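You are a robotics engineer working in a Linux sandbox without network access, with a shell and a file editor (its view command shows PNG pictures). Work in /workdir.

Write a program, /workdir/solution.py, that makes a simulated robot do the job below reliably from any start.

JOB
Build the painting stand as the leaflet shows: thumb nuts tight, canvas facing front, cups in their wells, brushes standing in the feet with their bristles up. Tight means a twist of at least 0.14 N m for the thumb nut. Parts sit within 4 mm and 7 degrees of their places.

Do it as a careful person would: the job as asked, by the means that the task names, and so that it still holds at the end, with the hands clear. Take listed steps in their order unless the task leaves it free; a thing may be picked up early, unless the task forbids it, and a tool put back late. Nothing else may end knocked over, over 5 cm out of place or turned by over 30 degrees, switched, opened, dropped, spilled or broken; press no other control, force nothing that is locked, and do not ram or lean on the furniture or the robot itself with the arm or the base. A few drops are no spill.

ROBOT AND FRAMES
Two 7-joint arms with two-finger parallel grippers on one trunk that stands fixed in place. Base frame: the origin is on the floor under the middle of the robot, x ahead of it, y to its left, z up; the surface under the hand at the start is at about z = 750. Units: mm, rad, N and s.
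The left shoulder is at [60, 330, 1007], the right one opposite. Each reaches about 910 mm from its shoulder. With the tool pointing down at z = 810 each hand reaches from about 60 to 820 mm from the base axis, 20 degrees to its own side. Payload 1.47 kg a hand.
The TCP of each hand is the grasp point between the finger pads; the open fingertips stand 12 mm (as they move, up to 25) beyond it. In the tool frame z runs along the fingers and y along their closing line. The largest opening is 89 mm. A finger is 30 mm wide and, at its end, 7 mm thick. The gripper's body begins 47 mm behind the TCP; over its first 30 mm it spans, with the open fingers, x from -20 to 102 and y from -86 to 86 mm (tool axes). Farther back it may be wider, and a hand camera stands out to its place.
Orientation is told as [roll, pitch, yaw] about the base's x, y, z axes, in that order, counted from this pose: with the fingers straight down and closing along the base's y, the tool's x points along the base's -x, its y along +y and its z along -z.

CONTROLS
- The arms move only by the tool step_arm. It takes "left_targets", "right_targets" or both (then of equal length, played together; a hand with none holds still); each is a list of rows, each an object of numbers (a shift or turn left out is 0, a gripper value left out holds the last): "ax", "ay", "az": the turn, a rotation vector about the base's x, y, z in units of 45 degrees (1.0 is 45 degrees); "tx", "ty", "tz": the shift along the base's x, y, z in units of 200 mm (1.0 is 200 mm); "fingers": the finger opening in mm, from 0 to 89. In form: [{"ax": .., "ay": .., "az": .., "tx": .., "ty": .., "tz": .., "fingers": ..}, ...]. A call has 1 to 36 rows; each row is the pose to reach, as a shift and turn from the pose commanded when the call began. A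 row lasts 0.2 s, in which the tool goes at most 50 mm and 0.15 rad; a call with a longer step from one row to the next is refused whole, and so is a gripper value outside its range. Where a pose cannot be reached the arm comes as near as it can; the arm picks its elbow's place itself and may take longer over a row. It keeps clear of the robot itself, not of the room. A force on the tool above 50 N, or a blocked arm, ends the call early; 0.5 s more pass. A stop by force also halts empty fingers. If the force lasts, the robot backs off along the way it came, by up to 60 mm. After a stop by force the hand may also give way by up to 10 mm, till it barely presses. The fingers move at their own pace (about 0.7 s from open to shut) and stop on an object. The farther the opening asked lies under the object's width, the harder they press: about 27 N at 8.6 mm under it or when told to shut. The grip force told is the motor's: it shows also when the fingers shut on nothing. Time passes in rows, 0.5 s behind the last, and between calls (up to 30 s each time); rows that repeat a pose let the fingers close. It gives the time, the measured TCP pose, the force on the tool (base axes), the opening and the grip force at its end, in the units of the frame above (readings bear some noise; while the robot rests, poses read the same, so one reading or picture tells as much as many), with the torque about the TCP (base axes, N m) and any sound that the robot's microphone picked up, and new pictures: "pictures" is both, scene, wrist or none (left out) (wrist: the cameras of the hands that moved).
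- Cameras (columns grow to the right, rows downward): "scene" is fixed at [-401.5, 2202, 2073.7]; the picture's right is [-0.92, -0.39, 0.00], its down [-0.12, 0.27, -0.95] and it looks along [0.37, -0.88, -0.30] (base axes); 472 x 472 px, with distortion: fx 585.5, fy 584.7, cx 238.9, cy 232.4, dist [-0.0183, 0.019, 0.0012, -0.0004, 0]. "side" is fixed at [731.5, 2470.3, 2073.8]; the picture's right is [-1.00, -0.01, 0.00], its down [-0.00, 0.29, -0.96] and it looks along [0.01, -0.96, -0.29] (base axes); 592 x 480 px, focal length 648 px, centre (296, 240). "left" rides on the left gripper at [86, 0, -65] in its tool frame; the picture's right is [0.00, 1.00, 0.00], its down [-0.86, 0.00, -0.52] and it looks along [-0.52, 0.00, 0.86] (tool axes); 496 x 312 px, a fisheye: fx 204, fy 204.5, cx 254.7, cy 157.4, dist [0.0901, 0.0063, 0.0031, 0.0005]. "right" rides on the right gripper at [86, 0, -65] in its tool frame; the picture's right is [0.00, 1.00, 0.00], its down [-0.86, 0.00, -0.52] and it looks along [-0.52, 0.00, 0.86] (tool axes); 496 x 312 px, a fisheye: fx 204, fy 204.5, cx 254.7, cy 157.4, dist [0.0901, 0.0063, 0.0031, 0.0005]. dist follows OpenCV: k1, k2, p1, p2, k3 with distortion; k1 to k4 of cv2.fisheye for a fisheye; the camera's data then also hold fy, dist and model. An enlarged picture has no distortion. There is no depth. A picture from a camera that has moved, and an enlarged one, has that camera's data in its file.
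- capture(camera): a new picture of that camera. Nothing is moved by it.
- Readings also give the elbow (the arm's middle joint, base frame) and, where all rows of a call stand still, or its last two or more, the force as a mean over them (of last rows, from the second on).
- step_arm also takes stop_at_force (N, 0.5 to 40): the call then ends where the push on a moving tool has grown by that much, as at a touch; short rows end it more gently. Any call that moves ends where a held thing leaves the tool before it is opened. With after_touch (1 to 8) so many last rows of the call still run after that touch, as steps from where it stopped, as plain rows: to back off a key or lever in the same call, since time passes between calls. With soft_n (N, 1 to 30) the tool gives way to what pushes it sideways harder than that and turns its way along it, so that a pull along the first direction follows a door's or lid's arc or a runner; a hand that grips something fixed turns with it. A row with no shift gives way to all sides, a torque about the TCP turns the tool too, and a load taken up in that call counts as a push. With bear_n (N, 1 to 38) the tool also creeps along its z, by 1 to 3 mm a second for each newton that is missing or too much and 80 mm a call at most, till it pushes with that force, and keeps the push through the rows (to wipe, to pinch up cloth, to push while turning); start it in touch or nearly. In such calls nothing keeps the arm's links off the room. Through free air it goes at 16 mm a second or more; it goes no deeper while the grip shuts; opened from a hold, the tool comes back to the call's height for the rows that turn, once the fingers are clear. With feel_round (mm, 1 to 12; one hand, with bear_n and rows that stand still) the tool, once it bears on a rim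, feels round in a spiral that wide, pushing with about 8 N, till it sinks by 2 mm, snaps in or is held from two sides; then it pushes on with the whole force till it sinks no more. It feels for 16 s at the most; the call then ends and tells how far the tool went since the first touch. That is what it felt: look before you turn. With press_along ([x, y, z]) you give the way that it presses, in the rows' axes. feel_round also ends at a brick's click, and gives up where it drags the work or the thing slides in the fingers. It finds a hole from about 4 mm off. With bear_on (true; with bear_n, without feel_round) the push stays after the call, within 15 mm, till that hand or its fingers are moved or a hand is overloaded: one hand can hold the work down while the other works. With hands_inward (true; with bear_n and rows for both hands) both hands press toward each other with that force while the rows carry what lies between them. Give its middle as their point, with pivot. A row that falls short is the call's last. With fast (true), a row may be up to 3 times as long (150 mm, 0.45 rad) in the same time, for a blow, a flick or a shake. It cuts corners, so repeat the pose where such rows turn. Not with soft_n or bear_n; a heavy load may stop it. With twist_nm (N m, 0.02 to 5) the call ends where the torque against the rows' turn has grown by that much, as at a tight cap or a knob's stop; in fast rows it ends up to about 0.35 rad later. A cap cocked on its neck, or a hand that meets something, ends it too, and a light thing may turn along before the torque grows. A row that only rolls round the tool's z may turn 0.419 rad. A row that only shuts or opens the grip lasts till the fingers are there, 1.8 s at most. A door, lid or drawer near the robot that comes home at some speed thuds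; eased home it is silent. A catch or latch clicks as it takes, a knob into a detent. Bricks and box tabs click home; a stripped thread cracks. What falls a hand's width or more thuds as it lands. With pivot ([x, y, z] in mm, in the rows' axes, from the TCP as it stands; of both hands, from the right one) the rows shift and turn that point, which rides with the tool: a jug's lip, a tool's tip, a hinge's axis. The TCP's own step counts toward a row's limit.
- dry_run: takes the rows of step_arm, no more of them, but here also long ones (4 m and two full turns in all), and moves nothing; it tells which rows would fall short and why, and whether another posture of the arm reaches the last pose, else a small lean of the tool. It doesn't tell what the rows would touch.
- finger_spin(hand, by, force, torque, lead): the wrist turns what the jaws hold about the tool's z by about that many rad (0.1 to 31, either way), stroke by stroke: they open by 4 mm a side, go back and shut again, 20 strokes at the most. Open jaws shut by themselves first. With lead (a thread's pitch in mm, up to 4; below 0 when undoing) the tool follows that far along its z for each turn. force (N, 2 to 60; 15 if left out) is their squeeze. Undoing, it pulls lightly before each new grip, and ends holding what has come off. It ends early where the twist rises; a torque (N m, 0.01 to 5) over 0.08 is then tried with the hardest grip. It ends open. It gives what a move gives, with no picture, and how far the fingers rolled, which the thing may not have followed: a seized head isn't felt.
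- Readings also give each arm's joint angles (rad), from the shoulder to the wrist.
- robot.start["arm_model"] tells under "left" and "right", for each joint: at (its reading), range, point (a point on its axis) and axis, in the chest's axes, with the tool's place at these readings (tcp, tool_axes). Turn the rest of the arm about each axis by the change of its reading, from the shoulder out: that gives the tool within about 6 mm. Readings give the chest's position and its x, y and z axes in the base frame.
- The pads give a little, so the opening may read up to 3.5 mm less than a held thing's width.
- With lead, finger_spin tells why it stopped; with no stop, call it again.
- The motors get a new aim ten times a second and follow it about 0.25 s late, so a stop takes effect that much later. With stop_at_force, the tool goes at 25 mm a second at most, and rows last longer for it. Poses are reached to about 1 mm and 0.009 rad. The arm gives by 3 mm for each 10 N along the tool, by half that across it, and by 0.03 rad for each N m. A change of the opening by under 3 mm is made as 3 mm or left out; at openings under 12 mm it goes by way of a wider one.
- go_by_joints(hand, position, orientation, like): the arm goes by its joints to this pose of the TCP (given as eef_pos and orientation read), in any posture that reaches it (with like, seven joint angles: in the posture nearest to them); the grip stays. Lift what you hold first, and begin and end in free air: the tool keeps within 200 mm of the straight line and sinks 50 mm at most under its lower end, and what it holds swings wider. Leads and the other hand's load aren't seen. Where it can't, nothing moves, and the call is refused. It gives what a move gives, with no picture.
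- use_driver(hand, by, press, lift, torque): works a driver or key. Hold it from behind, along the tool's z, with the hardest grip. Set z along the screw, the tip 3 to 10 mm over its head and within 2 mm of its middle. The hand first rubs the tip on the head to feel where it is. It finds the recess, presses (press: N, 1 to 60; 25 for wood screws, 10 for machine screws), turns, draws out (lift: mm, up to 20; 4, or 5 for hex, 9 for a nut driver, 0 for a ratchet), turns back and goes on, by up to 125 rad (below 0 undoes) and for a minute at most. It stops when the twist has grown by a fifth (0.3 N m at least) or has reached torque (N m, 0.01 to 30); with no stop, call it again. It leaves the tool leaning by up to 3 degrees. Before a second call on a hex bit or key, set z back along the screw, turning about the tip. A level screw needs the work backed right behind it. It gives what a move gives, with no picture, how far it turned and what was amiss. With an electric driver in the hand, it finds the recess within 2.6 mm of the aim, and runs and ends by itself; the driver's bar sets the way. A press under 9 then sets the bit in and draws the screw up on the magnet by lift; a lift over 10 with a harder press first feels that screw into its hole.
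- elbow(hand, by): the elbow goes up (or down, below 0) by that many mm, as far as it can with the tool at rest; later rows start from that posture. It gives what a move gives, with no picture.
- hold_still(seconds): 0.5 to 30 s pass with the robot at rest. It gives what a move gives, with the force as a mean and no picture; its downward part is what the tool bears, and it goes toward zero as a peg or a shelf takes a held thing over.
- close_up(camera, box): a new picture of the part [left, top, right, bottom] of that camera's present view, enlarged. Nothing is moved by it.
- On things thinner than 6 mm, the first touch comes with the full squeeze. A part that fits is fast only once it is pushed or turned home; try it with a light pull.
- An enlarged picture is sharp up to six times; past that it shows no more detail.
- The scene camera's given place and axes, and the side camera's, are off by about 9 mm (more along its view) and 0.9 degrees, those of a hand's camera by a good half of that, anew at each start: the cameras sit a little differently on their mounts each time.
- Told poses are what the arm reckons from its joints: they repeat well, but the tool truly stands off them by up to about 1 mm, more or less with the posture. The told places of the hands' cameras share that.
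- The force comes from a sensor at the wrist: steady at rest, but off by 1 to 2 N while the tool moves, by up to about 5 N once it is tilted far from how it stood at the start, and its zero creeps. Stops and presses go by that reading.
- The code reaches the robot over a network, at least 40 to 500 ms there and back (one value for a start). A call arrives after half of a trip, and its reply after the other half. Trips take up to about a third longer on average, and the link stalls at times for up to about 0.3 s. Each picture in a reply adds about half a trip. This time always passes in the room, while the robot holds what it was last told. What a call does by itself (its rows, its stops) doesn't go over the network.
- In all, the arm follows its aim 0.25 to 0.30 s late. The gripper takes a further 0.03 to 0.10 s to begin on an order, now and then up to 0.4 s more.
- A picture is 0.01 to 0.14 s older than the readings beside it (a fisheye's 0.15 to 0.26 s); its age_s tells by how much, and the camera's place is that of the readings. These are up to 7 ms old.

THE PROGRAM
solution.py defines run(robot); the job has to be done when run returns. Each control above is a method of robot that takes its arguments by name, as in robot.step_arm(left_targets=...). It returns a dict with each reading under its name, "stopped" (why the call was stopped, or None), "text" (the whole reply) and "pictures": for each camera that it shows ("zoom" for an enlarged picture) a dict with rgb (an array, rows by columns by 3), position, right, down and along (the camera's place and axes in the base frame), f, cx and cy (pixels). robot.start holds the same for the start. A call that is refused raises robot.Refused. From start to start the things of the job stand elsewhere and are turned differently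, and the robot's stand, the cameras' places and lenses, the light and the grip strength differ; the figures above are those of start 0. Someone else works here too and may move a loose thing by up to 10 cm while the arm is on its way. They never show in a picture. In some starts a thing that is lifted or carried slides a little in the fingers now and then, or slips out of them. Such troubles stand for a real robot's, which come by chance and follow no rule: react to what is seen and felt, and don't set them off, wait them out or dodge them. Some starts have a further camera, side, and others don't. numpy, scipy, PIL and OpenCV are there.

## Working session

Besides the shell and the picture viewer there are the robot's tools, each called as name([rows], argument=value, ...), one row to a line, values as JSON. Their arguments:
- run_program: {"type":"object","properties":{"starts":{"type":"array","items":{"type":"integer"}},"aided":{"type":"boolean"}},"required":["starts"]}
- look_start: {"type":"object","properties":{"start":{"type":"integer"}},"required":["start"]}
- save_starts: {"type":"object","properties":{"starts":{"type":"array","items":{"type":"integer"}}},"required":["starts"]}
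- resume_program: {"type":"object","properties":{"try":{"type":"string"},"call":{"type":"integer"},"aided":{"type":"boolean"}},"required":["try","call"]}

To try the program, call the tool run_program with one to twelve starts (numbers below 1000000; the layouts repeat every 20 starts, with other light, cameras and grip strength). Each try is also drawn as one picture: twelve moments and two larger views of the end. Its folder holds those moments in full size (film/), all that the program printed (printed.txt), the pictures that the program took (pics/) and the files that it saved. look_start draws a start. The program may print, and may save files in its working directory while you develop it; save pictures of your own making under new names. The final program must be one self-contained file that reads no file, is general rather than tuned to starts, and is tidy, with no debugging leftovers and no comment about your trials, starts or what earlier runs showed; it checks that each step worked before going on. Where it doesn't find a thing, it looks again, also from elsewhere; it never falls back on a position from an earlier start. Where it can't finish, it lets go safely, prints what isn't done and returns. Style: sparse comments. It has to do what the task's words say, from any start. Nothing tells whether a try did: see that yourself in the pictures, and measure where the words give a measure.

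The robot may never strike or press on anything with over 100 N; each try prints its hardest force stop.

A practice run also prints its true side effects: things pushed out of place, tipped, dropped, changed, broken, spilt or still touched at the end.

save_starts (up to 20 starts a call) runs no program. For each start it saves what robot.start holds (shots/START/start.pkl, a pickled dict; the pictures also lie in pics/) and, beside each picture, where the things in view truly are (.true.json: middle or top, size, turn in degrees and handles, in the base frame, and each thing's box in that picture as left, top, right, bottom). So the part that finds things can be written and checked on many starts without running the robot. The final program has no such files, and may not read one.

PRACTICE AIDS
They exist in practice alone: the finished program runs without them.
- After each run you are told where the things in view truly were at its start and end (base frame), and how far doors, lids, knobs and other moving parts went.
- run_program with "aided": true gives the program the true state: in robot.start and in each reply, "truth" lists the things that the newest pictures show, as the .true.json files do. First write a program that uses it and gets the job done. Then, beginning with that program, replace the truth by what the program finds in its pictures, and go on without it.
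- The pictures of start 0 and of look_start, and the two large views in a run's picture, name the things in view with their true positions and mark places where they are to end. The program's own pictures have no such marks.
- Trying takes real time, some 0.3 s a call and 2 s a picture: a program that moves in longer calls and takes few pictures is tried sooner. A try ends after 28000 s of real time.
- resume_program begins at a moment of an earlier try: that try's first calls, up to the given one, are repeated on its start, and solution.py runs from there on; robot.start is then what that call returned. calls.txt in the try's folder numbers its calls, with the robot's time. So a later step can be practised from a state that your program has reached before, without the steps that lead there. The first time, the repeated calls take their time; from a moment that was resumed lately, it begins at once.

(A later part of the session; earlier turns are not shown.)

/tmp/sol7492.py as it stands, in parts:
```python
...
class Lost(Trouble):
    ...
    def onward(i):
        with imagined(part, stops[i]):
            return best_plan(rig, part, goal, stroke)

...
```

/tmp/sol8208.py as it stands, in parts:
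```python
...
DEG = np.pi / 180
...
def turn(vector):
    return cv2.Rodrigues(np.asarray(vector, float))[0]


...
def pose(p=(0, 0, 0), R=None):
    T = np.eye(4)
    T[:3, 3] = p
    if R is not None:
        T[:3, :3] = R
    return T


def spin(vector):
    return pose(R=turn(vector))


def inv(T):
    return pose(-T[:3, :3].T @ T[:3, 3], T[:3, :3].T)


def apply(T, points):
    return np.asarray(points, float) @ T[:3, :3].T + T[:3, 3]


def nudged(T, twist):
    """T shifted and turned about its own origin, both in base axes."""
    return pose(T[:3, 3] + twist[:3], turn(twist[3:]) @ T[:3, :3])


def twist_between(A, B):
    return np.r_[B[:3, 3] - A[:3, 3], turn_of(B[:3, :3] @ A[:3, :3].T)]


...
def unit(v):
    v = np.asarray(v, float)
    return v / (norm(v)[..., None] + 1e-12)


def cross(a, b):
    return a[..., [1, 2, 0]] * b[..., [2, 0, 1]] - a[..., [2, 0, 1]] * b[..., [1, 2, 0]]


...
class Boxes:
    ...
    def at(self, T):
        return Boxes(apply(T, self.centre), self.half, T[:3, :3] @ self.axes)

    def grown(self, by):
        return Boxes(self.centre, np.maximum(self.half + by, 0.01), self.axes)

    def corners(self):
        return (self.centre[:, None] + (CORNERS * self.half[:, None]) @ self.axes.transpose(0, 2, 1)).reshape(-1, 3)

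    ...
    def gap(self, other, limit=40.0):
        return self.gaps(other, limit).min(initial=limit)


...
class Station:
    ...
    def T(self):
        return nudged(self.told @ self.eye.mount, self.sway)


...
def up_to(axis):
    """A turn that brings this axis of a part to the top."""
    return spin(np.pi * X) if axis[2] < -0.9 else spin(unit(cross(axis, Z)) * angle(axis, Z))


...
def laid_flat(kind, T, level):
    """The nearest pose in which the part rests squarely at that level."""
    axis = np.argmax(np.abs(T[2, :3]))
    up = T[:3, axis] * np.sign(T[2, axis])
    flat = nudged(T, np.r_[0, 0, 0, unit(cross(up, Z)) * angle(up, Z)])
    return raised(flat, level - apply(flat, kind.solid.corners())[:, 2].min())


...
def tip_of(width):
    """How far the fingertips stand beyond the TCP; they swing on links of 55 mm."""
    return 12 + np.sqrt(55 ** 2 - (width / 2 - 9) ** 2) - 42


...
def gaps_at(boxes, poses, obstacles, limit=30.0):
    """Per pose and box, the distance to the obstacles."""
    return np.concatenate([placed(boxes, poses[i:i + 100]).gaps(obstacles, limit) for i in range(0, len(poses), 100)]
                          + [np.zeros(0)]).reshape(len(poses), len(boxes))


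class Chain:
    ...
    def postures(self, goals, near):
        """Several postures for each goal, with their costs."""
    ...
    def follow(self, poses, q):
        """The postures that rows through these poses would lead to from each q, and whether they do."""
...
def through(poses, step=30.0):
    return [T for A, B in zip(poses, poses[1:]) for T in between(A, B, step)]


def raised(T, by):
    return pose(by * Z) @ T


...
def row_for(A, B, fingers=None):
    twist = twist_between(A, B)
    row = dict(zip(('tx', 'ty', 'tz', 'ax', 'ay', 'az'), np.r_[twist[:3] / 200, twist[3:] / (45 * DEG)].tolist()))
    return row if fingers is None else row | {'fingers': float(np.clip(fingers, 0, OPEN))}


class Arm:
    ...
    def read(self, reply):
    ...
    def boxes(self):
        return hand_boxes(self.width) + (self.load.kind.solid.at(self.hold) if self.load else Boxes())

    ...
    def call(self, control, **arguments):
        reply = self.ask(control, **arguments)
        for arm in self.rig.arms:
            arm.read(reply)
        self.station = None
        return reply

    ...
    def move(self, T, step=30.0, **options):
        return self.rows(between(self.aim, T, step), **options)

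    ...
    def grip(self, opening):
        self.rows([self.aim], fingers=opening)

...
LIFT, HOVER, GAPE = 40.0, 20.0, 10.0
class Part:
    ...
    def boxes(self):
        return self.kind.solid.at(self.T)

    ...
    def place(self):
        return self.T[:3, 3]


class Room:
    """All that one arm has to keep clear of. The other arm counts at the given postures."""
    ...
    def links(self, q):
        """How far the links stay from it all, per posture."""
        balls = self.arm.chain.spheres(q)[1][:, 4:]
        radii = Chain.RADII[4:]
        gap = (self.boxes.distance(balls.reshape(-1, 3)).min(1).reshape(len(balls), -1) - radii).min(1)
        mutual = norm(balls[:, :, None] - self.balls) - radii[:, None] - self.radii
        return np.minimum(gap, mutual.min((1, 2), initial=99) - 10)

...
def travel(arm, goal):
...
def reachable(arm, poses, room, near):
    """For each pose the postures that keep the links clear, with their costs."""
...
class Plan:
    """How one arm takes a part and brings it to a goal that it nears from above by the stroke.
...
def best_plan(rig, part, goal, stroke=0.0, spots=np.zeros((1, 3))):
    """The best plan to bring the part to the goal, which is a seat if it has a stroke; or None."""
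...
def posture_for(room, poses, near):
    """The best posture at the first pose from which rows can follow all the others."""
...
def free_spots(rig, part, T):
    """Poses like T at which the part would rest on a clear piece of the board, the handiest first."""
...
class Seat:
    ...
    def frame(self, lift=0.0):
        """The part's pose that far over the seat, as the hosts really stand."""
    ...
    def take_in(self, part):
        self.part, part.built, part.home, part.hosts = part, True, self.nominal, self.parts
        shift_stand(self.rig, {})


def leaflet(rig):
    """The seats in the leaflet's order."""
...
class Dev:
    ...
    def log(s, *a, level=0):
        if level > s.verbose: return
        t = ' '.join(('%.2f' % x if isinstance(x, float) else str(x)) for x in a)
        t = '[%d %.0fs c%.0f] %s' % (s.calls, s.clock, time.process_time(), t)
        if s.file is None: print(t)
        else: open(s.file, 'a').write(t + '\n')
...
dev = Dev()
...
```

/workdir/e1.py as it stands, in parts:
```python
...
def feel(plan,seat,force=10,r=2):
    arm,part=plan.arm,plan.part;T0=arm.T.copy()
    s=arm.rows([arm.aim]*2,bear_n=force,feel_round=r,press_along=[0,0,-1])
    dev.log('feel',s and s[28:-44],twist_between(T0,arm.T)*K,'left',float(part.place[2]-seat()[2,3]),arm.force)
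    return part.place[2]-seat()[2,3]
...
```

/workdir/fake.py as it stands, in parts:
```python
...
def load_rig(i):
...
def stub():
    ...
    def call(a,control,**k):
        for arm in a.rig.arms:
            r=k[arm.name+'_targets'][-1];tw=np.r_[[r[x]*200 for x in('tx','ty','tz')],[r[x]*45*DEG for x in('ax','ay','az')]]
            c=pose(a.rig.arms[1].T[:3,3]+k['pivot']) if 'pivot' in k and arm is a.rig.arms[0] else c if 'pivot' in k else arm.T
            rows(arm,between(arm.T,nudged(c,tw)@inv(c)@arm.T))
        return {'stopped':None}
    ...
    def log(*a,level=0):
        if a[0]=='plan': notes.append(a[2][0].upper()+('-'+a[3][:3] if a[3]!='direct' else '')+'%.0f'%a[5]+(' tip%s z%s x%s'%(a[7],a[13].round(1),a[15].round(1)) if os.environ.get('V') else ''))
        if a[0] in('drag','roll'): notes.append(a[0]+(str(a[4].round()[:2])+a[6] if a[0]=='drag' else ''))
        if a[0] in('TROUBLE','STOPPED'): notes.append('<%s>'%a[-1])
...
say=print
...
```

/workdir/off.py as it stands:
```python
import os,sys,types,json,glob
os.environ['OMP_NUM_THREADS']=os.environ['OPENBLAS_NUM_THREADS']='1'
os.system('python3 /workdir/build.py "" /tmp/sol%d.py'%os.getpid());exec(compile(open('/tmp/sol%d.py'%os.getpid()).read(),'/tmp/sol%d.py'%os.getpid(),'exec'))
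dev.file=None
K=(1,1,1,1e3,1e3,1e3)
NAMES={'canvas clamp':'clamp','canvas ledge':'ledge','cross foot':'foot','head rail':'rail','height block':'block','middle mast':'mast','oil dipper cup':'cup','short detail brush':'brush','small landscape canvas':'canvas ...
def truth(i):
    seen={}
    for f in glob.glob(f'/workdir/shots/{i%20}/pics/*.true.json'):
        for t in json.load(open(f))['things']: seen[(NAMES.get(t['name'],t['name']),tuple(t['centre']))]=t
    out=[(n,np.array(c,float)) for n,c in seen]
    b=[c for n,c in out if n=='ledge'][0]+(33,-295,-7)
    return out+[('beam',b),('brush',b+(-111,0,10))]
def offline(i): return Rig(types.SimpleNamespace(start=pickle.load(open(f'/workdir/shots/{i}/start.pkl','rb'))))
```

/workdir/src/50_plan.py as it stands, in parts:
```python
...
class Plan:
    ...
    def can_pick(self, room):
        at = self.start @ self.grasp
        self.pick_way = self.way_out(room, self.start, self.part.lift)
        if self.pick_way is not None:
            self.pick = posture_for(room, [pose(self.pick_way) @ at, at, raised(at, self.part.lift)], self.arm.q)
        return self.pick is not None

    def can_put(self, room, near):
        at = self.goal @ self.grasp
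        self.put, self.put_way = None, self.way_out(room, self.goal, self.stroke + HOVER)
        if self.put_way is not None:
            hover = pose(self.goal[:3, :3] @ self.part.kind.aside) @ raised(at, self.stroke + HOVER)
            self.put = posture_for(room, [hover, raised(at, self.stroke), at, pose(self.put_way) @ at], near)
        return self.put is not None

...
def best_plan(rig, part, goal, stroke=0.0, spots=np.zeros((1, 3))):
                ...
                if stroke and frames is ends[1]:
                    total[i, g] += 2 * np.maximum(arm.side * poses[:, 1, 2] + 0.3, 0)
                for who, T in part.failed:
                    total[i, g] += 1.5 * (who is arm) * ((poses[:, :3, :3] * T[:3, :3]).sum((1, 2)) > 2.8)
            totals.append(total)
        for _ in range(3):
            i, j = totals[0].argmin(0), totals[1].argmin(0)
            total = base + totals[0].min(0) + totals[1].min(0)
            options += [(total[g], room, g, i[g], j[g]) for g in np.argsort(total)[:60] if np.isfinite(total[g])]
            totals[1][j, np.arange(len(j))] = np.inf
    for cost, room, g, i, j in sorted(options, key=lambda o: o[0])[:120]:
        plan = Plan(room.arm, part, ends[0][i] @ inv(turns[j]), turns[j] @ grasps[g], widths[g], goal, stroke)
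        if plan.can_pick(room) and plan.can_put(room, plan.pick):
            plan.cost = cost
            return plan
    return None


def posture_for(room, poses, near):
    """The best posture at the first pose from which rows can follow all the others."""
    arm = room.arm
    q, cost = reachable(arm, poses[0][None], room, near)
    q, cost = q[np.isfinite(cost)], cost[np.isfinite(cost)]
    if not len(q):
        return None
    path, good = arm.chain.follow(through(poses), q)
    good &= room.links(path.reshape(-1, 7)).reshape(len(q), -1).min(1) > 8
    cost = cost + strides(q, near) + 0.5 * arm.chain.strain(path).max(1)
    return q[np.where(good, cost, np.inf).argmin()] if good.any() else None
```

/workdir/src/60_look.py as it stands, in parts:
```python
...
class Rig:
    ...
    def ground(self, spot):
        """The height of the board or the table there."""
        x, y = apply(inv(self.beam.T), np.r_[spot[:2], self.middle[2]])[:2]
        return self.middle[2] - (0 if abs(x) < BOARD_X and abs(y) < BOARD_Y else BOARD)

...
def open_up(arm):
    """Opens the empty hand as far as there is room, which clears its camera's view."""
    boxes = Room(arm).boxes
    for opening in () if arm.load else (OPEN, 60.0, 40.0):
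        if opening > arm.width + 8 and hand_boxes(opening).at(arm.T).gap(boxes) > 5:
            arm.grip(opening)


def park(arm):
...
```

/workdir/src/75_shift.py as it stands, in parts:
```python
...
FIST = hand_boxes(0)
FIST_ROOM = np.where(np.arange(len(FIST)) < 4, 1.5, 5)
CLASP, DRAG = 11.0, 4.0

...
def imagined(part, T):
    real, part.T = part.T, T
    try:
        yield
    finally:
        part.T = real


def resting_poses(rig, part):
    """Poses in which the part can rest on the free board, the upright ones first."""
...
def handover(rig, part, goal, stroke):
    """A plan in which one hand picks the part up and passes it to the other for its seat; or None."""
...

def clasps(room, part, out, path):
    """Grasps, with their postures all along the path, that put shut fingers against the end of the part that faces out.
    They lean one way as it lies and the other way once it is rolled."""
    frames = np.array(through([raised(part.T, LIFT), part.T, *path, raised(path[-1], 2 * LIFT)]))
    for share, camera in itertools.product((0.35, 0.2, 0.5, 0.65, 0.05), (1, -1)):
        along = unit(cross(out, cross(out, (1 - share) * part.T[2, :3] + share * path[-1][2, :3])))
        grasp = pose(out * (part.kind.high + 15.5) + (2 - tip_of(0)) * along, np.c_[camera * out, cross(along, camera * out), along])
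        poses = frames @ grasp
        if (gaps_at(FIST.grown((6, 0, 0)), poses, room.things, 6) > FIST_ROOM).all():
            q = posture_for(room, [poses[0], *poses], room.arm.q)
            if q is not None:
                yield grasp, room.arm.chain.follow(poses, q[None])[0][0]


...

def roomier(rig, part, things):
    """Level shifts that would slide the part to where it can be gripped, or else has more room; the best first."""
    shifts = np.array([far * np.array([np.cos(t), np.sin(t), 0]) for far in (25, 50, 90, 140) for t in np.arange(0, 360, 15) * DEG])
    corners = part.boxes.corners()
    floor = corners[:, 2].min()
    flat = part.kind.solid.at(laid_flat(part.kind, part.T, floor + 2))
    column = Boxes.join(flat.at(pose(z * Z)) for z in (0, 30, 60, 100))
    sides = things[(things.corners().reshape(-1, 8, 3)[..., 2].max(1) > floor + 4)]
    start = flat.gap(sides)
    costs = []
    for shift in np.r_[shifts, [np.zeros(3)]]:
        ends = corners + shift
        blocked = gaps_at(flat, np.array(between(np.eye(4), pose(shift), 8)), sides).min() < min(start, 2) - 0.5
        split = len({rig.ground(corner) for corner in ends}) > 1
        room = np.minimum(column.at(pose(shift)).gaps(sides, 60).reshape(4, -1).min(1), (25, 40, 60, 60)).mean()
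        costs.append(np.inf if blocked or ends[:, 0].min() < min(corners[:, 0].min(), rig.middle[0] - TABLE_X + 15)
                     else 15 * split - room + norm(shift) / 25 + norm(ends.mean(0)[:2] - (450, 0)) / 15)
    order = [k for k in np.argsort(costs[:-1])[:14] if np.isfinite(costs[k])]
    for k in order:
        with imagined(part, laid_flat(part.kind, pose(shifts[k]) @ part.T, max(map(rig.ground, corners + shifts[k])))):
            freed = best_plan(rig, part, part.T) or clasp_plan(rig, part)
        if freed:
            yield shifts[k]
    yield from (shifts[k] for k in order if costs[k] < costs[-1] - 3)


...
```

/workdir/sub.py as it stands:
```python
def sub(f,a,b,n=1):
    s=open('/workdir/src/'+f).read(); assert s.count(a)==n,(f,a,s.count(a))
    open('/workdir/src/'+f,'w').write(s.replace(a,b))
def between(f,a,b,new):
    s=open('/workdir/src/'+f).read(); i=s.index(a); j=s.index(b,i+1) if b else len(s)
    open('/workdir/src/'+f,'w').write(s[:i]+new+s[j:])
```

```bash
cd /workdir && cat > /tmp/e.py <<'E'
from sub import *
between('75_shift.py','def clasps(room','def roomier(','''def rollers(part, out, frames):
    """Tool poses that keep the side of the shut fingers flat against the end that faces out, and turn with it."""
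    for share, camera in itertools.product((0.35, 0.2, 0.5, 0.65), (-1, 1)):
        along = unit(cross(out, cross(out, (1 - share) * frames[0, 2, :3] + share * frames[-1, 2, :3])))
        yield frames @ pose(out * (part.kind.high + 15.5) + (2.5 - tip_of(0)) * along,
                            np.c_[camera * out, cross(along, camera * out), along])


def pivots(part, out, frames):
    """Tool poses that keep a corner of the shut fingers against the end that faces out, and let it turn."""
    way = unit(frames[0, :3, :3] @ out * (1, 1, 0))
    for tilt, yaw in itertools.product((0, 20, -20), (165, 195, 15, -15)):
        R = turn(tilt * DEG * way) @ turn(11 * DEG * cross(Z, way)) @ turn(yaw * DEG * Z) @ np.c_[way, cross(-Z, way), -Z]
        tips = FIST[[0, 1]].corners() @ R.T
        yield np.array([pose(apply(T, out * part.kind.high) - tips[(tips @ way).argmin()] + 0.1 * abs(tilt) * Z, R) for T in frames])


def followed(room, paths):
    """Those of the shut hand's paths that the arm can go, each with its postures."""
    for poses in paths:
        poses = np.array([raised(poses[0], LIFT), *poses, raised(poses[-1], 2 * LIFT)])
        if (gaps_at(FIST.grown((3, 0, 0)), poses, room.things, 6) > FIST_ROOM).all():
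            q = posture_for(room, list(poses), room.arm.q)
            if q is not None:
                yield poses[1:-1], room.arm.chain.follow(poses, q[None])[0][0]


def clasp_plan(rig, part):
    """How both hands can clasp a canvas that lies flat, too wide for one hand, and roll it up on edge:
    its poses, its axis, and per arm the tool's poses and the first posture. Or None."""
    kind, start = part.kind, part.T
    if kind.name != 'canvas' or abs(start[2, 0]) < 0.85:
        return None
    rooms = [Room(arm, [part], []) for arm in rig.arms]
    ways = [(axis, laid_flat(kind, start @ spin(roll * DEG * axis), max(map(rig.ground, part.boxes.corners()))))
            for axis in (Y, -Y, Z, -Z) for roll in (90, -90) if start[1, :3] @ axis > 0.2]
    for axis, rolled in sorted(ways, key=lambda way: -way[1][2, 2]):
        frames = np.array([start] + through([start, raised(start, 35), raised(rolled, 25), rolled], 12))
        if gaps_at(kind.solid, frames[2:-1], rooms[0].things, 2).min() < 1:
            continue
        for styles in ((pivots, rollers), (rollers, pivots))[::-1 if part.place[1] > rig.middle[1] else 1]:
            left, right = (list(itertools.islice(followed(room, style(part, room.arm.side * axis, frames)), 3))
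                           for room, style in zip(rooms, styles))
            for (A, p), (B, q) in itertools.product(left, right):
                if all(FIST.at(a).gap(FIST.at(b)) > 10 for a, b in zip(A, B)) and all(
                        Room(rig.arms[0], [part], [q[k]]).links(p[k, None])[0] > 8 for k in range(0, len(p), 2)):
                    return frames, axis, (A, B), (p[0], q[0])
    return None


def roll_over(rig, part):
    """Rolls the part up between both hands; tells whether there was a way to."""
    plan = clasp_plan(rig, part)
    if plan is None:
        return False
    frames, axis, paths, first = plan
    way, right = part.T[:3, :3] @ axis, rig.arms[1]
    dev.log('roll', part.kind.name, part.place, frames[-1][2, :3], axis, *[p[k, :3, 2] for p in paths for k in (0, -1)])
    for arm in rig.arms:
        park(arm)
    for arm, q in zip(rig.arms, first):
        arm.grip(0)
        travel(arm, q)
    part.sure = part.flat = False
    for arm, poses in zip(rig.arms, paths):
        beside = pose(3 * arm.side * way) @ poses[0]
        arm.move(raised(beside, 20))
        arm.move(beside, stop_at_force=6)
        dev.log('beside', twist_between(beside, arm.T) * dev.K, arm.force)
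    rows = {f'{arm.name}_targets': [row_for(part.T, T @ inv(poses[0]) @ part.T) for T in [poses[0]] * 8 + list(poses)]
            for arm, poses in zip(rig.arms, paths)}
    right.call('step_arm', **rows, pivot=(part.place - right.T[:3, 3]).tolist(), bear_n=CLASP, hands_inward=True)
    dev.log('rolled', *[twist_between(p[-1], a.T) * dev.K for a, p in zip(rig.arms, paths)], *[a.force for a in rig.arms], dev.text[:300])
    part.T = frames[-1]
    right.call('step_arm', **{f'{arm.name}_targets': [row_for(part.T, pose(far * arm.side * way) @ part.T) for far in (1, 2, 4, 7)]
                              for arm in rig.arms})
    for arm in rig.arms:
        arm.aim = arm.T.copy()
        arm.move(raised(arm.aim, 2 * LIFT))
        open_up(arm)
    return True


''')
sub('75_shift.py','CLASP, DRAG = 11.0, 4.0','CLASP, DRAG = 9.0, 4.0')
E
PYTHONPATH=. python3 /tmp/e.py; (timeout 560 python3 t_drop.py 3 4 canvas > f1.txt 2>&1 & timeout 560 python3 t_drop.py 9 4 canvas > f2.txt 2>&1; wait); cat f1.txt f2.txt
```

```text
3 canvas [1, 0, 0] [-39, -245] -3 OK drag[ -0. -25.]behind roll R3 6s
3 canvas [1, 0, 0] [-29, -278] 1 OK roll UNREACH UNREACH UNREACH UNREACH R3 4s
3 canvas [1, 0, 0] [-41, -251] 1 OK drag[ -0. -50.]on_top roll R3 10s
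3 canvas [1, 0, 0] [-36, -302] -4 OK drag[ 0. 25.]behind roll R3 7s
3 canvas [-1, 0, 0] [-30, -211] -4 FAIL drag[ -6. -24.]on_top drag[ -0. -50.]behind roll drag[ -6. -24.]on_top <the right arm finds no free way> drag[ -6. -24.]behind R-DET3 <the canvas could not be built in: the right arm finds no free way 51s
3 canvas [-1, 0, 0] [-29, -267] -1 OK roll drag[ -6. -24.]on_top R-DET3 R8 37s
3 canvas [-1, 0, 0] [-47, -291] -6 OK drag[ 6. 24.]behind roll drag[  6. -24.]on_top R-DET3 R8 27s
3 canvas [-1, 0, 0] [-40, -252] -5 OK drag[ -0. -25.]behind roll drag[  6. -24.]on_top R-DET3 R8 43s
9 canvas [1, 0, 0] [-38, -218] 2 FAIL drag[ -0. -50.]on_top <the canvas can not be gripped where it lies> <the canvas can not be gripped where it lies> 10s
9 canvas [1, 0, 0] [-41, -276] -1 FAIL <the canvas can not be gripped where it lies> <the canvas can not be gripped where it lies> 6s
9 canvas [1, 0, 0] [-39, -280] -6 OK roll UNREACH UNREACH R-DET4 L5 19s
9 canvas [1, 0, 0] [-34, -278] -4 FAIL <the canvas can not be gripped where it lies> <the canvas can not be gripped where it lies> 5s
9 canvas [-1, 0, 0] [-35, -228] -2 FAIL drag[ -0. -25.]on_top <the canvas can not be gripped where it lies> <the canvas can not be gripped where it lies> 9s
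9 canvas [-1, 0, 0] [-39, -212] -6 FAIL <the canvas can not be gripped where it lies> <the canvas can not be gripped where it lies> 1s
9 canvas [-1, 0, 0] [-43, -262] 2 OK roll L3 3s
9 canvas [-1, 0, 0] [-35, -216] -1 FAIL drag[ -0. -50.]on_top <the canvas can not be gripped where it lies> <the canvas can not be gripped where it lies> 12s
```

```bash
cd /workdir && cat > t_p.py <<'E'
exec(open('fake.py').read().split("if __name__")[0])
rig=load_rig(int(sys.argv[1]));stub()
for seat in leaflet(rig):
    part=[p for p in rig.parts if p.kind is seat.kind and not p.built][0]
    if seat.kind.name=='canvas': break
    part.T=seat.frame();seat.take_in(part)
kind=part.kind
rooms=[Room(arm,[part],[]) for arm in rig.arms];things=rooms[0].things
for xy in ((-41,-276),):
  start=part.T=laid_flat(part.kind,pose(rig.middle+(*xy,0))@up_to(X),rig.middle[2])
  for roll in (90,-90):
    axis=Y;rolled=laid_flat(kind,start@spin(roll*DEG*axis),rig.middle[2])
    frames = np.array([start] + through([start, raised(start, 35), raised(rolled, 25), rolled], 12))
    say(roll,len(frames),gaps_at(kind.solid, frames[2:-1], rooms[0].things, 2).min())
    for room,style in zip(rooms,(pivots,rollers)):
      for poses in style(part,room.arm.side*axis,frames):
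        poses = np.array([raised(poses[0], LIFT), *poses, raised(poses[-1], 2 * LIFT)])
        g=(gaps_at(FIST.grown((3, 0, 0)), poses, room.things, 6) - FIST_ROOM)
        q,c=reachable(room.arm,poses[0][None],room,room.arm.q);q=q[np.isfinite(c)]
        r='none'
        if len(q):
            p,good=room.arm.chain.follow(poses,q);L=room.links(p.reshape(-1,7)).reshape(len(q),-1).min(1)
            r=(len(q),int(good.sum()),int((L>8).sum()))
        say(roll,room.arm.name,poses[0][:3,2].round(1),poses[0][:3,0].round(1),poses[-1][:3,2].round(1),'gap',g.min().round(1),np.unravel_index(g.argmin(),g.shape)[0],np.unravel_index(g.argmin(),g.shape)[1],r)
E
python3 t_p.py 9
```

```text
90 20 2.0
90 left [ 0.  -0.2 -1. ] [-0.3 -0.9  0.2] [ 0.  -0.2 -1. ] gap 0.3 1 1 (10, 10, 10)
90 left [ 0.  -0.2 -1. ] [ 0.3 -0.9  0.2] [ 0.  -0.2 -1. ] gap -1.7 1 8 (11, 11, 11)
90 left [ 0.  -0.2 -1. ] [-0.3  0.9 -0.2] [ 0.  -0.2 -1. ] gap -1.7 1 8 (11, 11, 11)
90 left [ 0.  -0.2 -1. ] [ 0.3  0.9 -0.2] [ 0.  -0.2 -1. ] gap -12.9 1 11 (14, 14, 14)
90 left [-0.3 -0.2 -0.9] [-0.2 -0.9  0.3] [-0.3 -0.2 -0.9] gap 0.4 1 0 (9, 9, 0)
90 left [-0.3 -0.2 -0.9] [ 0.3 -0.9  0.1] [-0.3 -0.2 -0.9] gap -2.3 1 8 (10, 9, 0)
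90 left [-0.3 -0.2 -0.9] [-0.3  0.9 -0.1] [-0.3 -0.2 -0.9] gap -12.2 1 11 (12, 12, 0)
90 left [-0.3 -0.2 -0.9] [ 0.2  0.9 -0.3] [-0.3 -0.2 -0.9] gap -22.8 0 11 (13, 13, 0)
90 left [ 0.3 -0.2 -0.9] [-0.3 -0.9  0.1] [ 0.3 -0.2 -0.9] gap 0.8 1 1 (10, 10, 10)
90 left [ 0.3 -0.2 -0.9] [ 0.2 -0.9  0.3] [ 0.3 -0.2 -0.9] gap 0.4 1 1 (13, 12, 13)
90 left [ 0.3 -0.2 -0.9] [-0.2  0.9 -0.3] [ 0.3 -0.2 -0.9] gap 0.4 1 0 (11, 11, 11)
90 left [ 0.3 -0.2 -0.9] [ 0.3  0.9 -0.1] [ 0.3 -0.2 -0.9] gap -3.1 1 11 (14, 14, 14)
90 right [ 0.5  0.  -0.9] [0. 1. 0.] [-0.9  0.  -0.5] gap 1.0 0 4 (14, 0, 14)
90 right [ 0.5  0.  -0.9] [ 0. -1.  0.] [-0.9  0.  -0.5] gap 1.0 0 4 (13, 0, 13)
90 right [ 0.2  0.  -1. ] [0. 1. 0.] [-1.   0.  -0.2] gap -12.2 20 7 (13, 0, 13)
90 right [ 0.2  0.  -1. ] [ 0. -1.  0.] [-1.   0.  -0.2] gap -12.2 20 6 (12, 0, 12)
90 right [ 0.7  0.  -0.7] [0. 1. 0.] [-0.7  0.  -0.7] gap 0.2 1 0 (15, 0, 15)
90 right [ 0.7  0.  -0.7] [ 0. -1.  0.] [-0.7  0.  -0.7] gap 0.2 1 1 (14, 0, 14)
90 right [ 0.9  0.  -0.5] [0. 1. 0.] [-0.5  0.  -0.9] gap -9.9 1 8 (12, 7, 12)
90 right [ 0.9  0.  -0.5] [ 0. -1.  0.] [-0.5  0.  -0.9] gap -9.9 1 8 (9, 5, 9)
-90 20 2.0
-90 left [ 0.  -0.2 -1. ] [-0.3 -0.9  0.2] [ 0.  -0.2 -1. ] gap 0.3 1 1 (10, 10, 10)
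-90 left [ 0.  -0.2 -1. ] [ 0.3 -0.9  0.2] [ 0.  -0.2 -1. ] gap -1.7 1 8 (11, 11, 11)
-90 left [ 0.  -0.2 -1. ] [-0.3  0.9 -0.2] [ 0.  -0.2 -1. ] gap -1.7 1 8 (11, 11, 11)
-90 left [ 0.  -0.2 -1. ] [ 0.3  0.9 -0.2] [ 0.  -0.2 -1. ] gap -12.9 1 11 (14, 14, 14)
-90 left [-0.3 -0.2 -0.9] [-0.2 -0.9  0.3] [-0.3 -0.2 -0.9] gap 0.4 1 0 (9, 9, 0)
-90 left [-0.3 -0.2 -0.9] [ 0.3 -0.9  0.1] [-0.3 -0.2 -0.9] gap -2.3 1 8 (10, 9, 0)
-90 left [-0.3 -0.2 -0.9] [-0.3  0.9 -0.1] [-0.3 -0.2 -0.9] gap -12.2 1 11 (12, 12, 0)
-90 left [-0.3 -0.2 -0.9] [ 0.2  0.9 -0.3] [-0.3 -0.2 -0.9] gap -22.8 0 11 (13, 13, 0)
-90 left [ 0.3 -0.2 -0.9] [-0.3 -0.9  0.1] [ 0.3 -0.2 -0.9] gap 0.8 1 1 (10, 10, 10)
-90 left [ 0.3 -0.2 -0.9] [ 0.2 -0.9  0.3] [ 0.3 -0.2 -0.9] gap 0.4 1 1 (13, 12, 13)
-90 left [ 0.3 -0.2 -0.9] [-0.2  0.9 -0.3] [ 0.3 -0.2 -0.9] gap 0.4 1 0 (11, 11, 11)
-90 left [ 0.3 -0.2 -0.9] [ 0.3  0.9 -0.1] [ 0.3 -0.2 -0.9] gap -3.1 1 11 (14, 14, 14)
-90 right [-0.5  0.  -0.9] [0. 1. 0.] [ 0.9  0.  -0.5] gap -0.0 1 7 (11, 11, 11)
-90 right [-0.5  0.  -0.9] [ 0. -1.  0.] [ 0.9  0.  -0.5] gap -0.0 1 6 (12, 12, 12)
-90 right [-0.2  0.  -1. ] [0. 1. 0.] [ 1.   0.  -0.2] gap 1.0 0 4 (11, 0, 1)
-90 right [-0.2  0.  -1. ] [ 0. -1.  0.] [ 1.   0.  -0.2] gap 1.0 0 4 (12, 0, 0)
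-90 right [-0.7  0.  -0.7] [0. 1. 0.] [ 0.7  0.  -0.7] gap -13.4 1 7 none
-90 right [-0.7  0.  -0.7] [ 0. -1.  0.] [ 0.7  0.  -0.7] gap -13.4 1 6 none
-90 right [-0.9  0.  -0.5] [0. 1. 0.] [ 0.5  0.  -0.9] gap -21.3 1 9 none
-90 right [-0.9  0.  -0.5] [ 0. -1.  0.] [ 0.5  0.  -0.9] gap -18.2 1 8 none
```

```bash
cd /workdir && cat > /tmp/e.py <<'E'
from sub import *
sub('75_shift.py','itertools.product((0.35, 0.2, 0.5, 0.65), (-1, 1))','itertools.product((0.35, 0.28, 0.43, 0.2, 0.5, 0.58), (-1, 1))')
sub('75_shift.py','''    ways = [(axis, laid_flat(kind, start @ spin(roll * DEG * axis), max(map(rig.ground, part.boxes.corners()))))
            for axis in (Y, -Y, Z, -Z) for roll in (90, -90) if start[1, :3] @ axis > 0.2]
    for axis, rolled in sorted(ways, key=lambda way: -way[1][2, 2]):
''','''    ways = [(axis, pose(shift * X) @ start @ spin(roll * DEG * axis)) for shift in (0, -40, 40)
            for axis in (Y, -Y, Z, -Z) for roll in (90, -90) if start[1, :3] @ axis > 0.2]
    for axis, rolled in sorted(ways, key=lambda way: -round(way[1][2, 2])):
        rolled = laid_flat(kind, rolled, rig.ground(rolled[:3, 3]))
''')
sub('75_shift.py','''        if gaps_at(kind.solid, frames[2:-1], rooms[0].things, 2).min() < 1:
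''','''        if gaps_at(kind.solid, frames[2:], rooms[0].things, 2).min() < 0.5:
''')
sub('../fake.py',"+(str(a[4].round()[:2])+a[6] if a[0]=='drag' else ''))","+(str(a[4].round()[:2])+a[6] if a[0]=='drag' else str(a[3].round())))")
sub('../fake.py',"""            r=k[arm.name+'_targets'][-1];tw""","""          T0=arm.T.copy()
          for r in k[arm.name+'_targets']:
            tw""")
sub('../fake.py',"""if 'pivot' in k and arm is a.rig.arms[0] else c if 'pivot' in k else arm.T
            rows(arm,between(arm.T,nudged(c,tw)@inv(c)@arm.T))""","""if 'pivot' in k and arm is a.rig.arms[0] else c if 'pivot' in k else T0
            rows(arm,[nudged(c,tw)@inv(c)@T0])""")
E
PYTHONPATH=. python3 /tmp/e.py; (timeout 560 python3 t_drop.py 3 4 canvas > f1.txt 2>&1 & timeout 560 python3 t_drop.py 9 4 canvas > f2.txt 2>&1; wait); cat f1.txt f2.txt
```

```text
3 canvas [1, 0, 0] [-39, -245] -3 OK drag[ -0. -25.]behind roll[ 0. -0.  1.] R3 8s
3 canvas [1, 0, 0] [-29, -278] 1 OK roll[-0. -0.  1.] R3 4s
3 canvas [1, 0, 0] [-41, -251] 1 OK drag[  6. -24.]on_top roll[ 0. -0.  1.] L3 11s
3 canvas [1, 0, 0] [-36, -302] -4 OK drag[ 0. 25.]behind roll[ 0. -0.  1.] R3 14s
3 canvas [-1, 0, 0] [-30, -211] -4 OK drag[ -6. -24.]on_top drag[ -0. -50.]behind roll[-0.  0. -1.] drag[ -6. -24.]on_top R-DET3 R8 54s
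3 canvas [-1, 0, 0] [-29, -267] -1 OK roll[-0.  0. -1.] drag[ -6. -24.]behind R-DET3 R8 38s
3 canvas [-1, 0, 0] [-47, -291] -6 OK roll[-0. -0. -1.] drag[ 48. -13.]on_top R-DET3 R8 34s
3 canvas [-1, 0, 0] [-40, -252] -5 OK drag[ -0. -25.]behind roll[ 0.  0. -1.] drag[  6. -24.]on_top R-DET3 R8 48s
9 canvas [1, 0, 0] [-38, -218] 2 OK drag[ -0. -50.]on_top roll[0. 0. 1.] L3 11s
9 canvas [1, 0, 0] [-41, -276] -1 OK roll[-0. -0.  1.] L3 4s
9 canvas [1, 0, 0] [-39, -280] -6 OK roll[-0.  0.  1.] L3 4s
9 canvas [1, 0, 0] [-34, -278] -4 OK roll[-0. -0.  1.] L3 4s
9 canvas [-1, 0, 0] [-35, -228] -2 OK drag[ -0. -50.]on_top roll[-0. -0.  1.] L3 12s
9 canvas [-1, 0, 0] [-39, -212] -6 FAIL <the canvas can not be gripped where it lies> <the canvas can not be gripped where it lies> 4s
9 canvas [-1, 0, 0] [-43, -262] 2 OK roll[ 0. -0.  1.] L3 3s
9 canvas [-1, 0, 0] [-35, -216] -1 OK drag[ -0. -50.]on_top roll[-0.  0.  1.] L3 7s
```

```bash
cd /workdir && cat > t_p.py <<'E'
exec(open('fake.py').read().split("if __name__")[0])
rig=load_rig(int(sys.argv[1]));stub()
for seat in leaflet(rig):
    part=[p for p in rig.parts if p.kind is seat.kind and not p.built][0]
    if seat.kind.name=='canvas': break
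    part.T=seat.frame();seat.take_in(part)
kind=part.kind
for yaw in (0,np.pi):
    part.T=laid_flat(part.kind,pose(rig.middle+(-29,-267,0),turn(yaw*Z)@turn(np.pi*Y)),rig.middle[2])
    say('lift',bool(best_plan(rig,part,part.T)),[((s[:3,3]-rig.middle).round().tolist(),bool(best_plan(rig,part,s))) for s in itertools.islice(free_spots(rig,part,part.T),6)])
    t=time.time();say('hand',bool(handover(rig,part,seat.frame(),seat.stroke)),time.time()-t)
    for stop in resting_poses(rig,part):
        with imagined(part, stop): onward = best_plan(rig, part, seat.frame(), seat.stroke)
        if onward: say((stop[:3,3]-rig.middle).round(),stop[2,:3].round(1),stop[:3,0].round(1),onward and (onward.arm.name,onward.cost.round()),bool(best_plan(rig,part,stop)))
E
python3 t_p.py 3
```

```text
lift False [([-40.0, -260.0, 50.0], False), ([-60.0, 260.0, 50.0], True), ([-60.0, 0.0, 50.0], True), ([80.0, 0.0, 50.0], True), ([-40.0, -320.0, 50.0], True), ([-40.0, 320.0, 50.0], True)]
hand False 2.5004947185516357
[ -40. -260.   50.] [0. 0. 1.] [1. 0. 0.] ('right', np.float64(3.0)) False
[ -40. -260.   50.] [0. 0. 1.] [-1.  0.  0.] ('right', np.float64(3.0)) False
[-40. 200.  50.] [0. 0. 1.] [0.7 0.7 0. ] ('left', np.float64(3.0)) False
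[-60. 260.  50.] [0. 0. 1.] [1. 0. 0.] ('left', np.float64(3.0)) False
[-60. 260.  50.] [0. 0. 1.] [-1.  0.  0.] ('left', np.float64(3.0)) False
[-60.   0.  50.] [0. 0. 1.] [1. 0. 0.] ('left', np.float64(3.0)) False
[-60.   0.  50.] [0. 0. 1.] [-1.  0.  0.] ('left', np.float64(3.0)) False
[80.  0. 50.] [0. 0. 1.] [1. 0. 0.] ('left', np.float64(3.0)) False
[80.  0. 50.] [0. 0. 1.] [-1.  0.  0.] ('left', np.float64(3.0)) False
[ -40. -320.   50.] [0. 0. 1.] [1. 0. 0.] ('right', np.float64(3.0)) False
[ -40. -320.   50.] [0. 0. 1.] [-1.  0.  0.] ('right', np.float64(3.0)) False
[-40. 320.  50.] [0. 0. 1.] [1. 0. 0.] ('left', np.float64(3.0)) False
[ -40. -220.   75.] [-0.  1. -0.] [ 1. -0. -0.] ('right', np.float64(5.0)) False
[ -60. -360.   75.] [-0.  1. -0.] [-0.7  0.7 -0. ] ('right', np.float64(8.0)) True
[ -40. -180.   75.] [-0.  1. -0.] [-0.7 -0.7 -0. ] ('left', np.float64(6.0)) True
[-60. 240.  75.] [-0.  1. -0.] [-1.  0. -0.] ('left', np.float64(4.0)) False
[-60. 240.  75.] [-0.  1. -0.] [-0.7  0.7 -0. ] ('left', np.float64(4.0)) True
[-60. 220.  75.] [-0.  1. -0.] [-0.7 -0.7 -0. ] ('left', np.float64(5.0)) True
[ -40. -220.   75.] [ 0. -1. -0.] [-1.  0.  0.] ('right', np.float64(4.0)) True
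[ -60. -360.   75.] [-0. -1. -0.] [ 0.7 -0.7 -0. ] ('right', np.float64(5.0)) True
[ -40. -180.   75.] [ 0. -1. -0.] [0.7 0.7 0. ] ('right', np.float64(5.0)) True
[-60. 240.  75.] [ 0. -1. -0.] [1. 0. 0.] ('left', np.float64(5.0)) True
[-60. 240.  75.] [-0. -1. -0.] [ 0.7 -0.7 -0. ] ('left', np.float64(5.0)) True
[-60. 220.  75.] [ 0. -1. -0.] [0.7 0.7 0. ] ('left', np.float64(6.0)) False
lift False [([-40.0, -260.0, 50.0], False), ([-60.0, 260.0, 50.0], True), ([-60.0, 0.0, 50.0], True), ([80.0, 0.0, 50.0], True), ([-40.0, -320.0, 50.0], True), ([-40.0, 320.0, 50.0], True)]
hand False 2.539701223373413
[ -40. -260.   50.] [0. 0. 1.] [1. 0. 0.] ('right', np.float64(3.0)) False
[ -40. -260.   50.] [0. 0. 1.] [-1.  0.  0.] ('right', np.float64(3.0)) False
[-40. 200.  50.] [0. 0. 1.] [0.7 0.7 0. ] ('left', np.float64(3.0)) False
[-60. 260.  50.] [0. 0. 1.] [1. 0. 0.] ('left', np.float64(3.0)) False
[-60. 260.  50.] [0. 0. 1.] [-1.  0.  0.] ('left', np.float64(3.0)) False
[-60.   0.  50.] [0. 0. 1.] [1. 0. 0.] ('left', np.float64(3.0)) False
[-60.   0.  50.] [0. 0. 1.] [-1.  0.  0.] ('left', np.float64(3.0)) False
[80.  0. 50.] [0. 0. 1.] [1. 0. 0.] ('left', np.float64(3.0)) False
[80.  0. 50.] [0. 0. 1.] [-1.  0.  0.] ('left', np.float64(3.0)) False
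[ -40. -320.   50.] [0. 0. 1.] [1. 0. 0.] ('right', np.float64(3.0)) False
[ -40. -320.   50.] [0. 0. 1.] [-1.  0.  0.] ('right', np.float64(3.0)) False
[-40. 320.  50.] [0. 0. 1.] [1. 0. 0.] ('left', np.float64(3.0)) False
[ -40. -220.   75.] [-0.  1. -0.] [ 1. -0. -0.] ('right', np.float64(5.0)) True
[ -60. -360.   75.] [-0.  1. -0.] [-0.7  0.7 -0. ] ('right', np.float64(8.0)) True
[ -40. -180.   75.] [-0.  1. -0.] [-0.7 -0.7 -0. ] ('left', np.float64(6.0)) True
[-60. 240.  75.] [-0.  1. -0.] [-1.  0. -0.] ('left', np.float64(4.0)) True
[-60. 240.  75.] [-0.  1. -0.] [-0.7  0.7 -0. ] ('left', np.float64(4.0)) True
[-60. 220.  75.] [-0.  1. -0.] [-0.7 -0.7 -0. ] ('left', np.float64(5.0)) False
[ -40. -220.   75.] [ 0. -1. -0.] [-1.  0.  0.] ('right', np.float64(4.0)) False
[ -60. -360.   75.] [-0. -1. -0.] [ 0.7 -0.7 -0. ] ('right', np.float64(5.0)) True
[ -40. -180.   75.] [ 0. -1. -0.] [0.7 0.7 0. ] ('right', np.float64(5.0)) True
[-60. 240.  75.] [ 0. -1. -0.] [1. 0. 0.] ('left', np.float64(5.0)) False
[-60. 240.  75.] [-0. -1. -0.] [ 0.7 -0.7 -0. ] ('left', np.float64(5.0)) True
[-60. 220.  75.] [ 0. -1. -0.] [0.7 0.7 0. ] ('left', np.float64(6.0)) True
```

```bash
cd /workdir && cat > t_p.py <<'E'
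exec(open('fake.py').read().split("if __name__")[0])
rig=load_rig(int(sys.argv[1]));stub()
for seat in leaflet(rig):
    part=[p for p in rig.parts if p.kind is seat.kind and not p.built][0]
    if seat.kind.name=='canvas': break
    part.T=seat.frame();seat.take_in(part)
kind=part.kind
part.T=laid_flat(part.kind,pose(rig.middle+(-29,-267,0),turn(np.pi*Y)),rig.middle[2])
cp,cq=Plan.can_pick,Plan.can_put
def a(p,room):
    r=cp(p,room);say(p.arm.name,p.grasp[:3,3].round(),p.grasp[:3,2].round(1),p.grasp[:3,0].round(1),'pick',r,p.pick_way is not None);return r
def b(p,room,near):
    r=cq(p,room,near);say('    put',r,p.put_way is not None);return r
Plan.can_pick,Plan.can_put=a,b
say(best_plan(rig,part,part.T))
E
python3 t_p.py 3 > f1.txt; wc -l f1.txt; head -12 f1.txt; cut -d' ' -f1 f1.txt | sort | uniq -c
```

```text
121 f1.txt
right [  0.  -0. -11.] [0. 0. 1.] [ 0.  1. -0.] pick False False
right [  0.  -0. -11.] [0. 0. 1.] [ 0.  1. -0.] pick False False
right [  0.  -0. -11.] [0. 0. 1.] [ 0. -1.  0.] pick False False
right [  0.  -0. -11.] [0. 0. 1.] [ 0. -1.  0.] pick False False
right [  0.  -0. -15.] [0. 0. 1.] [ 0.  1. -0.] pick False False
right [  0.  -0. -15.] [0. 0. 1.] [ 0. -1.  0.] pick False False
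right [  0.  -0. -19.] [0. 0. 1.] [ 0.  1. -0.] pick False False
right [  0.  -0. -19.] [0. 0. 1.] [ 0. -1.  0.] pick False False
left [  0.  -0. -11.] [0. 0. 1.] [ 0. -1.  0.] pick False False
left [  0.  -0. -11.] [0. 0. 1.] [ 0. -1.  0.] pick False False
right [  0.  -0. -23.] [0. 0. 1.] [ 0.  1. -0.] pick False False
right [  0.  -0. -23.] [0. 0. 1.] [ 0. -1.  0.] pick False False
      1 None
     60 left
     60 right
```

```bash
cd /workdir && cat > /tmp/e.py <<'E'
from sub import *
sub('50_plan.py','np.argsort(total)[:60] if np.isfinite(total[g])]','np.argsort(total)[:250] if np.isfinite(total[g])]')
between('50_plan.py','    for cost, room, g, i, j in sorted(options','def posture_for','''    tries = 0
    for cost, room, g, i, j in sorted(options, key=lambda o: o[0])[:700]:
        plan = Plan(room.arm, part, ends[0][i] @ inv(turns[j]), turns[j] @ grasps[g], widths[g], goal, stroke)
        if plan.can_pick(room) and plan.can_put(room, plan.pick):
            plan.cost = cost
            return plan
        tries += plan.pick_way is not None
        if tries > 120:
            break
    return None


''')
E
PYTHONPATH=. python3 /tmp/e.py; python3 t_p.py 3 > f1.txt; wc -l f1.txt; tail -3 f1.txt; grep -h "plan canvas" runs/018*/log.txt | cut -c1-200 | head -5;  (timeout 500 python3 t_drop.py 3 3 canvas > f1.txt 2>&1 & timeout 500 python3 t_drop.py 4 4 canvas > f2.txt 2>&1; wait); cat f1.txt f2.txt
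```

```text
180 f1.txt
right [  0.  -0. -39.] [0. 0. 1.] [ 0.  1. -0.] pick True True
    put True True
<__main__.Plan object at 0x7f0fe45a6a50>
[469 578s c77] plan canvas right direct cost 2.69 tip [ 0.  0. 19.] w 16.00 pick z [ 0.    0.26 -0.97] put z [ 0.    0.26 -0.97] x [-0.   -0.97 -0.26] up [0. 0. 1.] [ 0. -0.  1.]
[470 569s c68] plan canvas right direct cost 2.70 tip [ 0.  0. 19.] w 16.00 pick z [ 0.    0.26 -0.97] put z [ 0.    0.26 -0.97] x [-0.   -0.97 -0.26] up [0. 0. 1.] [ 0. -0.  1.]
[453 571s c79] plan canvas right direct cost 2.70 tip [ 0.  0. 19.] w 16.00 pick z [-0.    0.26 -0.97] put z [-0.    0.26 -0.97] x [ 0.   -0.97 -0.26] up [ 0. -0.  1.] [0. 0. 1.]
[498 624s c75] plan canvas right direct cost 2.69 tip [ 0.  0. 19.] w 16.00 pick z [ 0.    0.26 -0.97] put z [ 0.    0.26 -0.97] x [-0.   -0.97 -0.26] up [0. 0. 1.] [0. 0. 1.]
[465 539s c73] plan canvas right direct cost 2.70 tip [ 0.  0. 19.] w 16.00 pick z [ 0.    0.26 -0.97] put z [ 0.    0.26 -0.97] x [-0.   -0.97 -0.26] up [ 0. -0.  1.] [ 0. -0.  1.]
3 canvas [1, 0, 0] [-39, -245] -3 OK drag[ -0. -25.]behind roll[ 0. -0.  1.] R3 9s
3 canvas [1, 0, 0] [-29, -278] 1 OK roll[-0. -0.  1.] R3 4s
3 canvas [1, 0, 0] [-41, -251] 1 OK drag[  6. -24.]on_top roll[ 0. -0.  1.] L3 11s
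3 canvas [-1, 0, 0] [-36, -302] -4 OK drag[ 0. 25.]behind roll[ 0.  0. -1.] R-DET3 R8 35s
3 canvas [-1, 0, 0] [-30, -211] -4 OK drag[ -6. -24.]on_top drag[ -0. -50.]behind roll[-0.  0. -1.] R-DET3 R8 39s
3 canvas [-1, 0, 0] [-29, -267] -1 OK roll[-0.  0. -1.] R-DET3 R8 21s
4 canvas [1, 0, 0] [-1, -244] 19 OK drag[ 13. -22.]behind roll[-0.  0. -1.] L-DET3 L4 50s
4 canvas [1, 0, 0] [-7, -251] 28 OK roll[-0. -0.  1.] R3 4s
4 canvas [1, 0, 0] [5, -290] -8 OK roll[-0. -0.  1.] R3 4s
4 canvas [1, 0, 0] [-38, -289] 35 OK drag[22. 12.]on_top roll[-0.  0. -1.] L-DET3 L4 30s
4 canvas [-1, 0, 0] [-3, -234] 47 OK roll[ 0. -0.  1.] R3 3s
4 canvas [-1, 0, 0] [-14, -271] 17 OK drag[18. 18.]behind roll[-0.  0.  1.] R3 8s
4 canvas [-1, 0, 0] [-2, -266] -20 FAIL <the canvas can not be gripped where it lies> <the canvas can not be gripped where it lies> 107s
4 canvas [-1, 0, 0] [-12, -233] -50 OK drag[ 13. -48.]behind roll[ 0.  1. -0.] R-DET3 R3 58s
```

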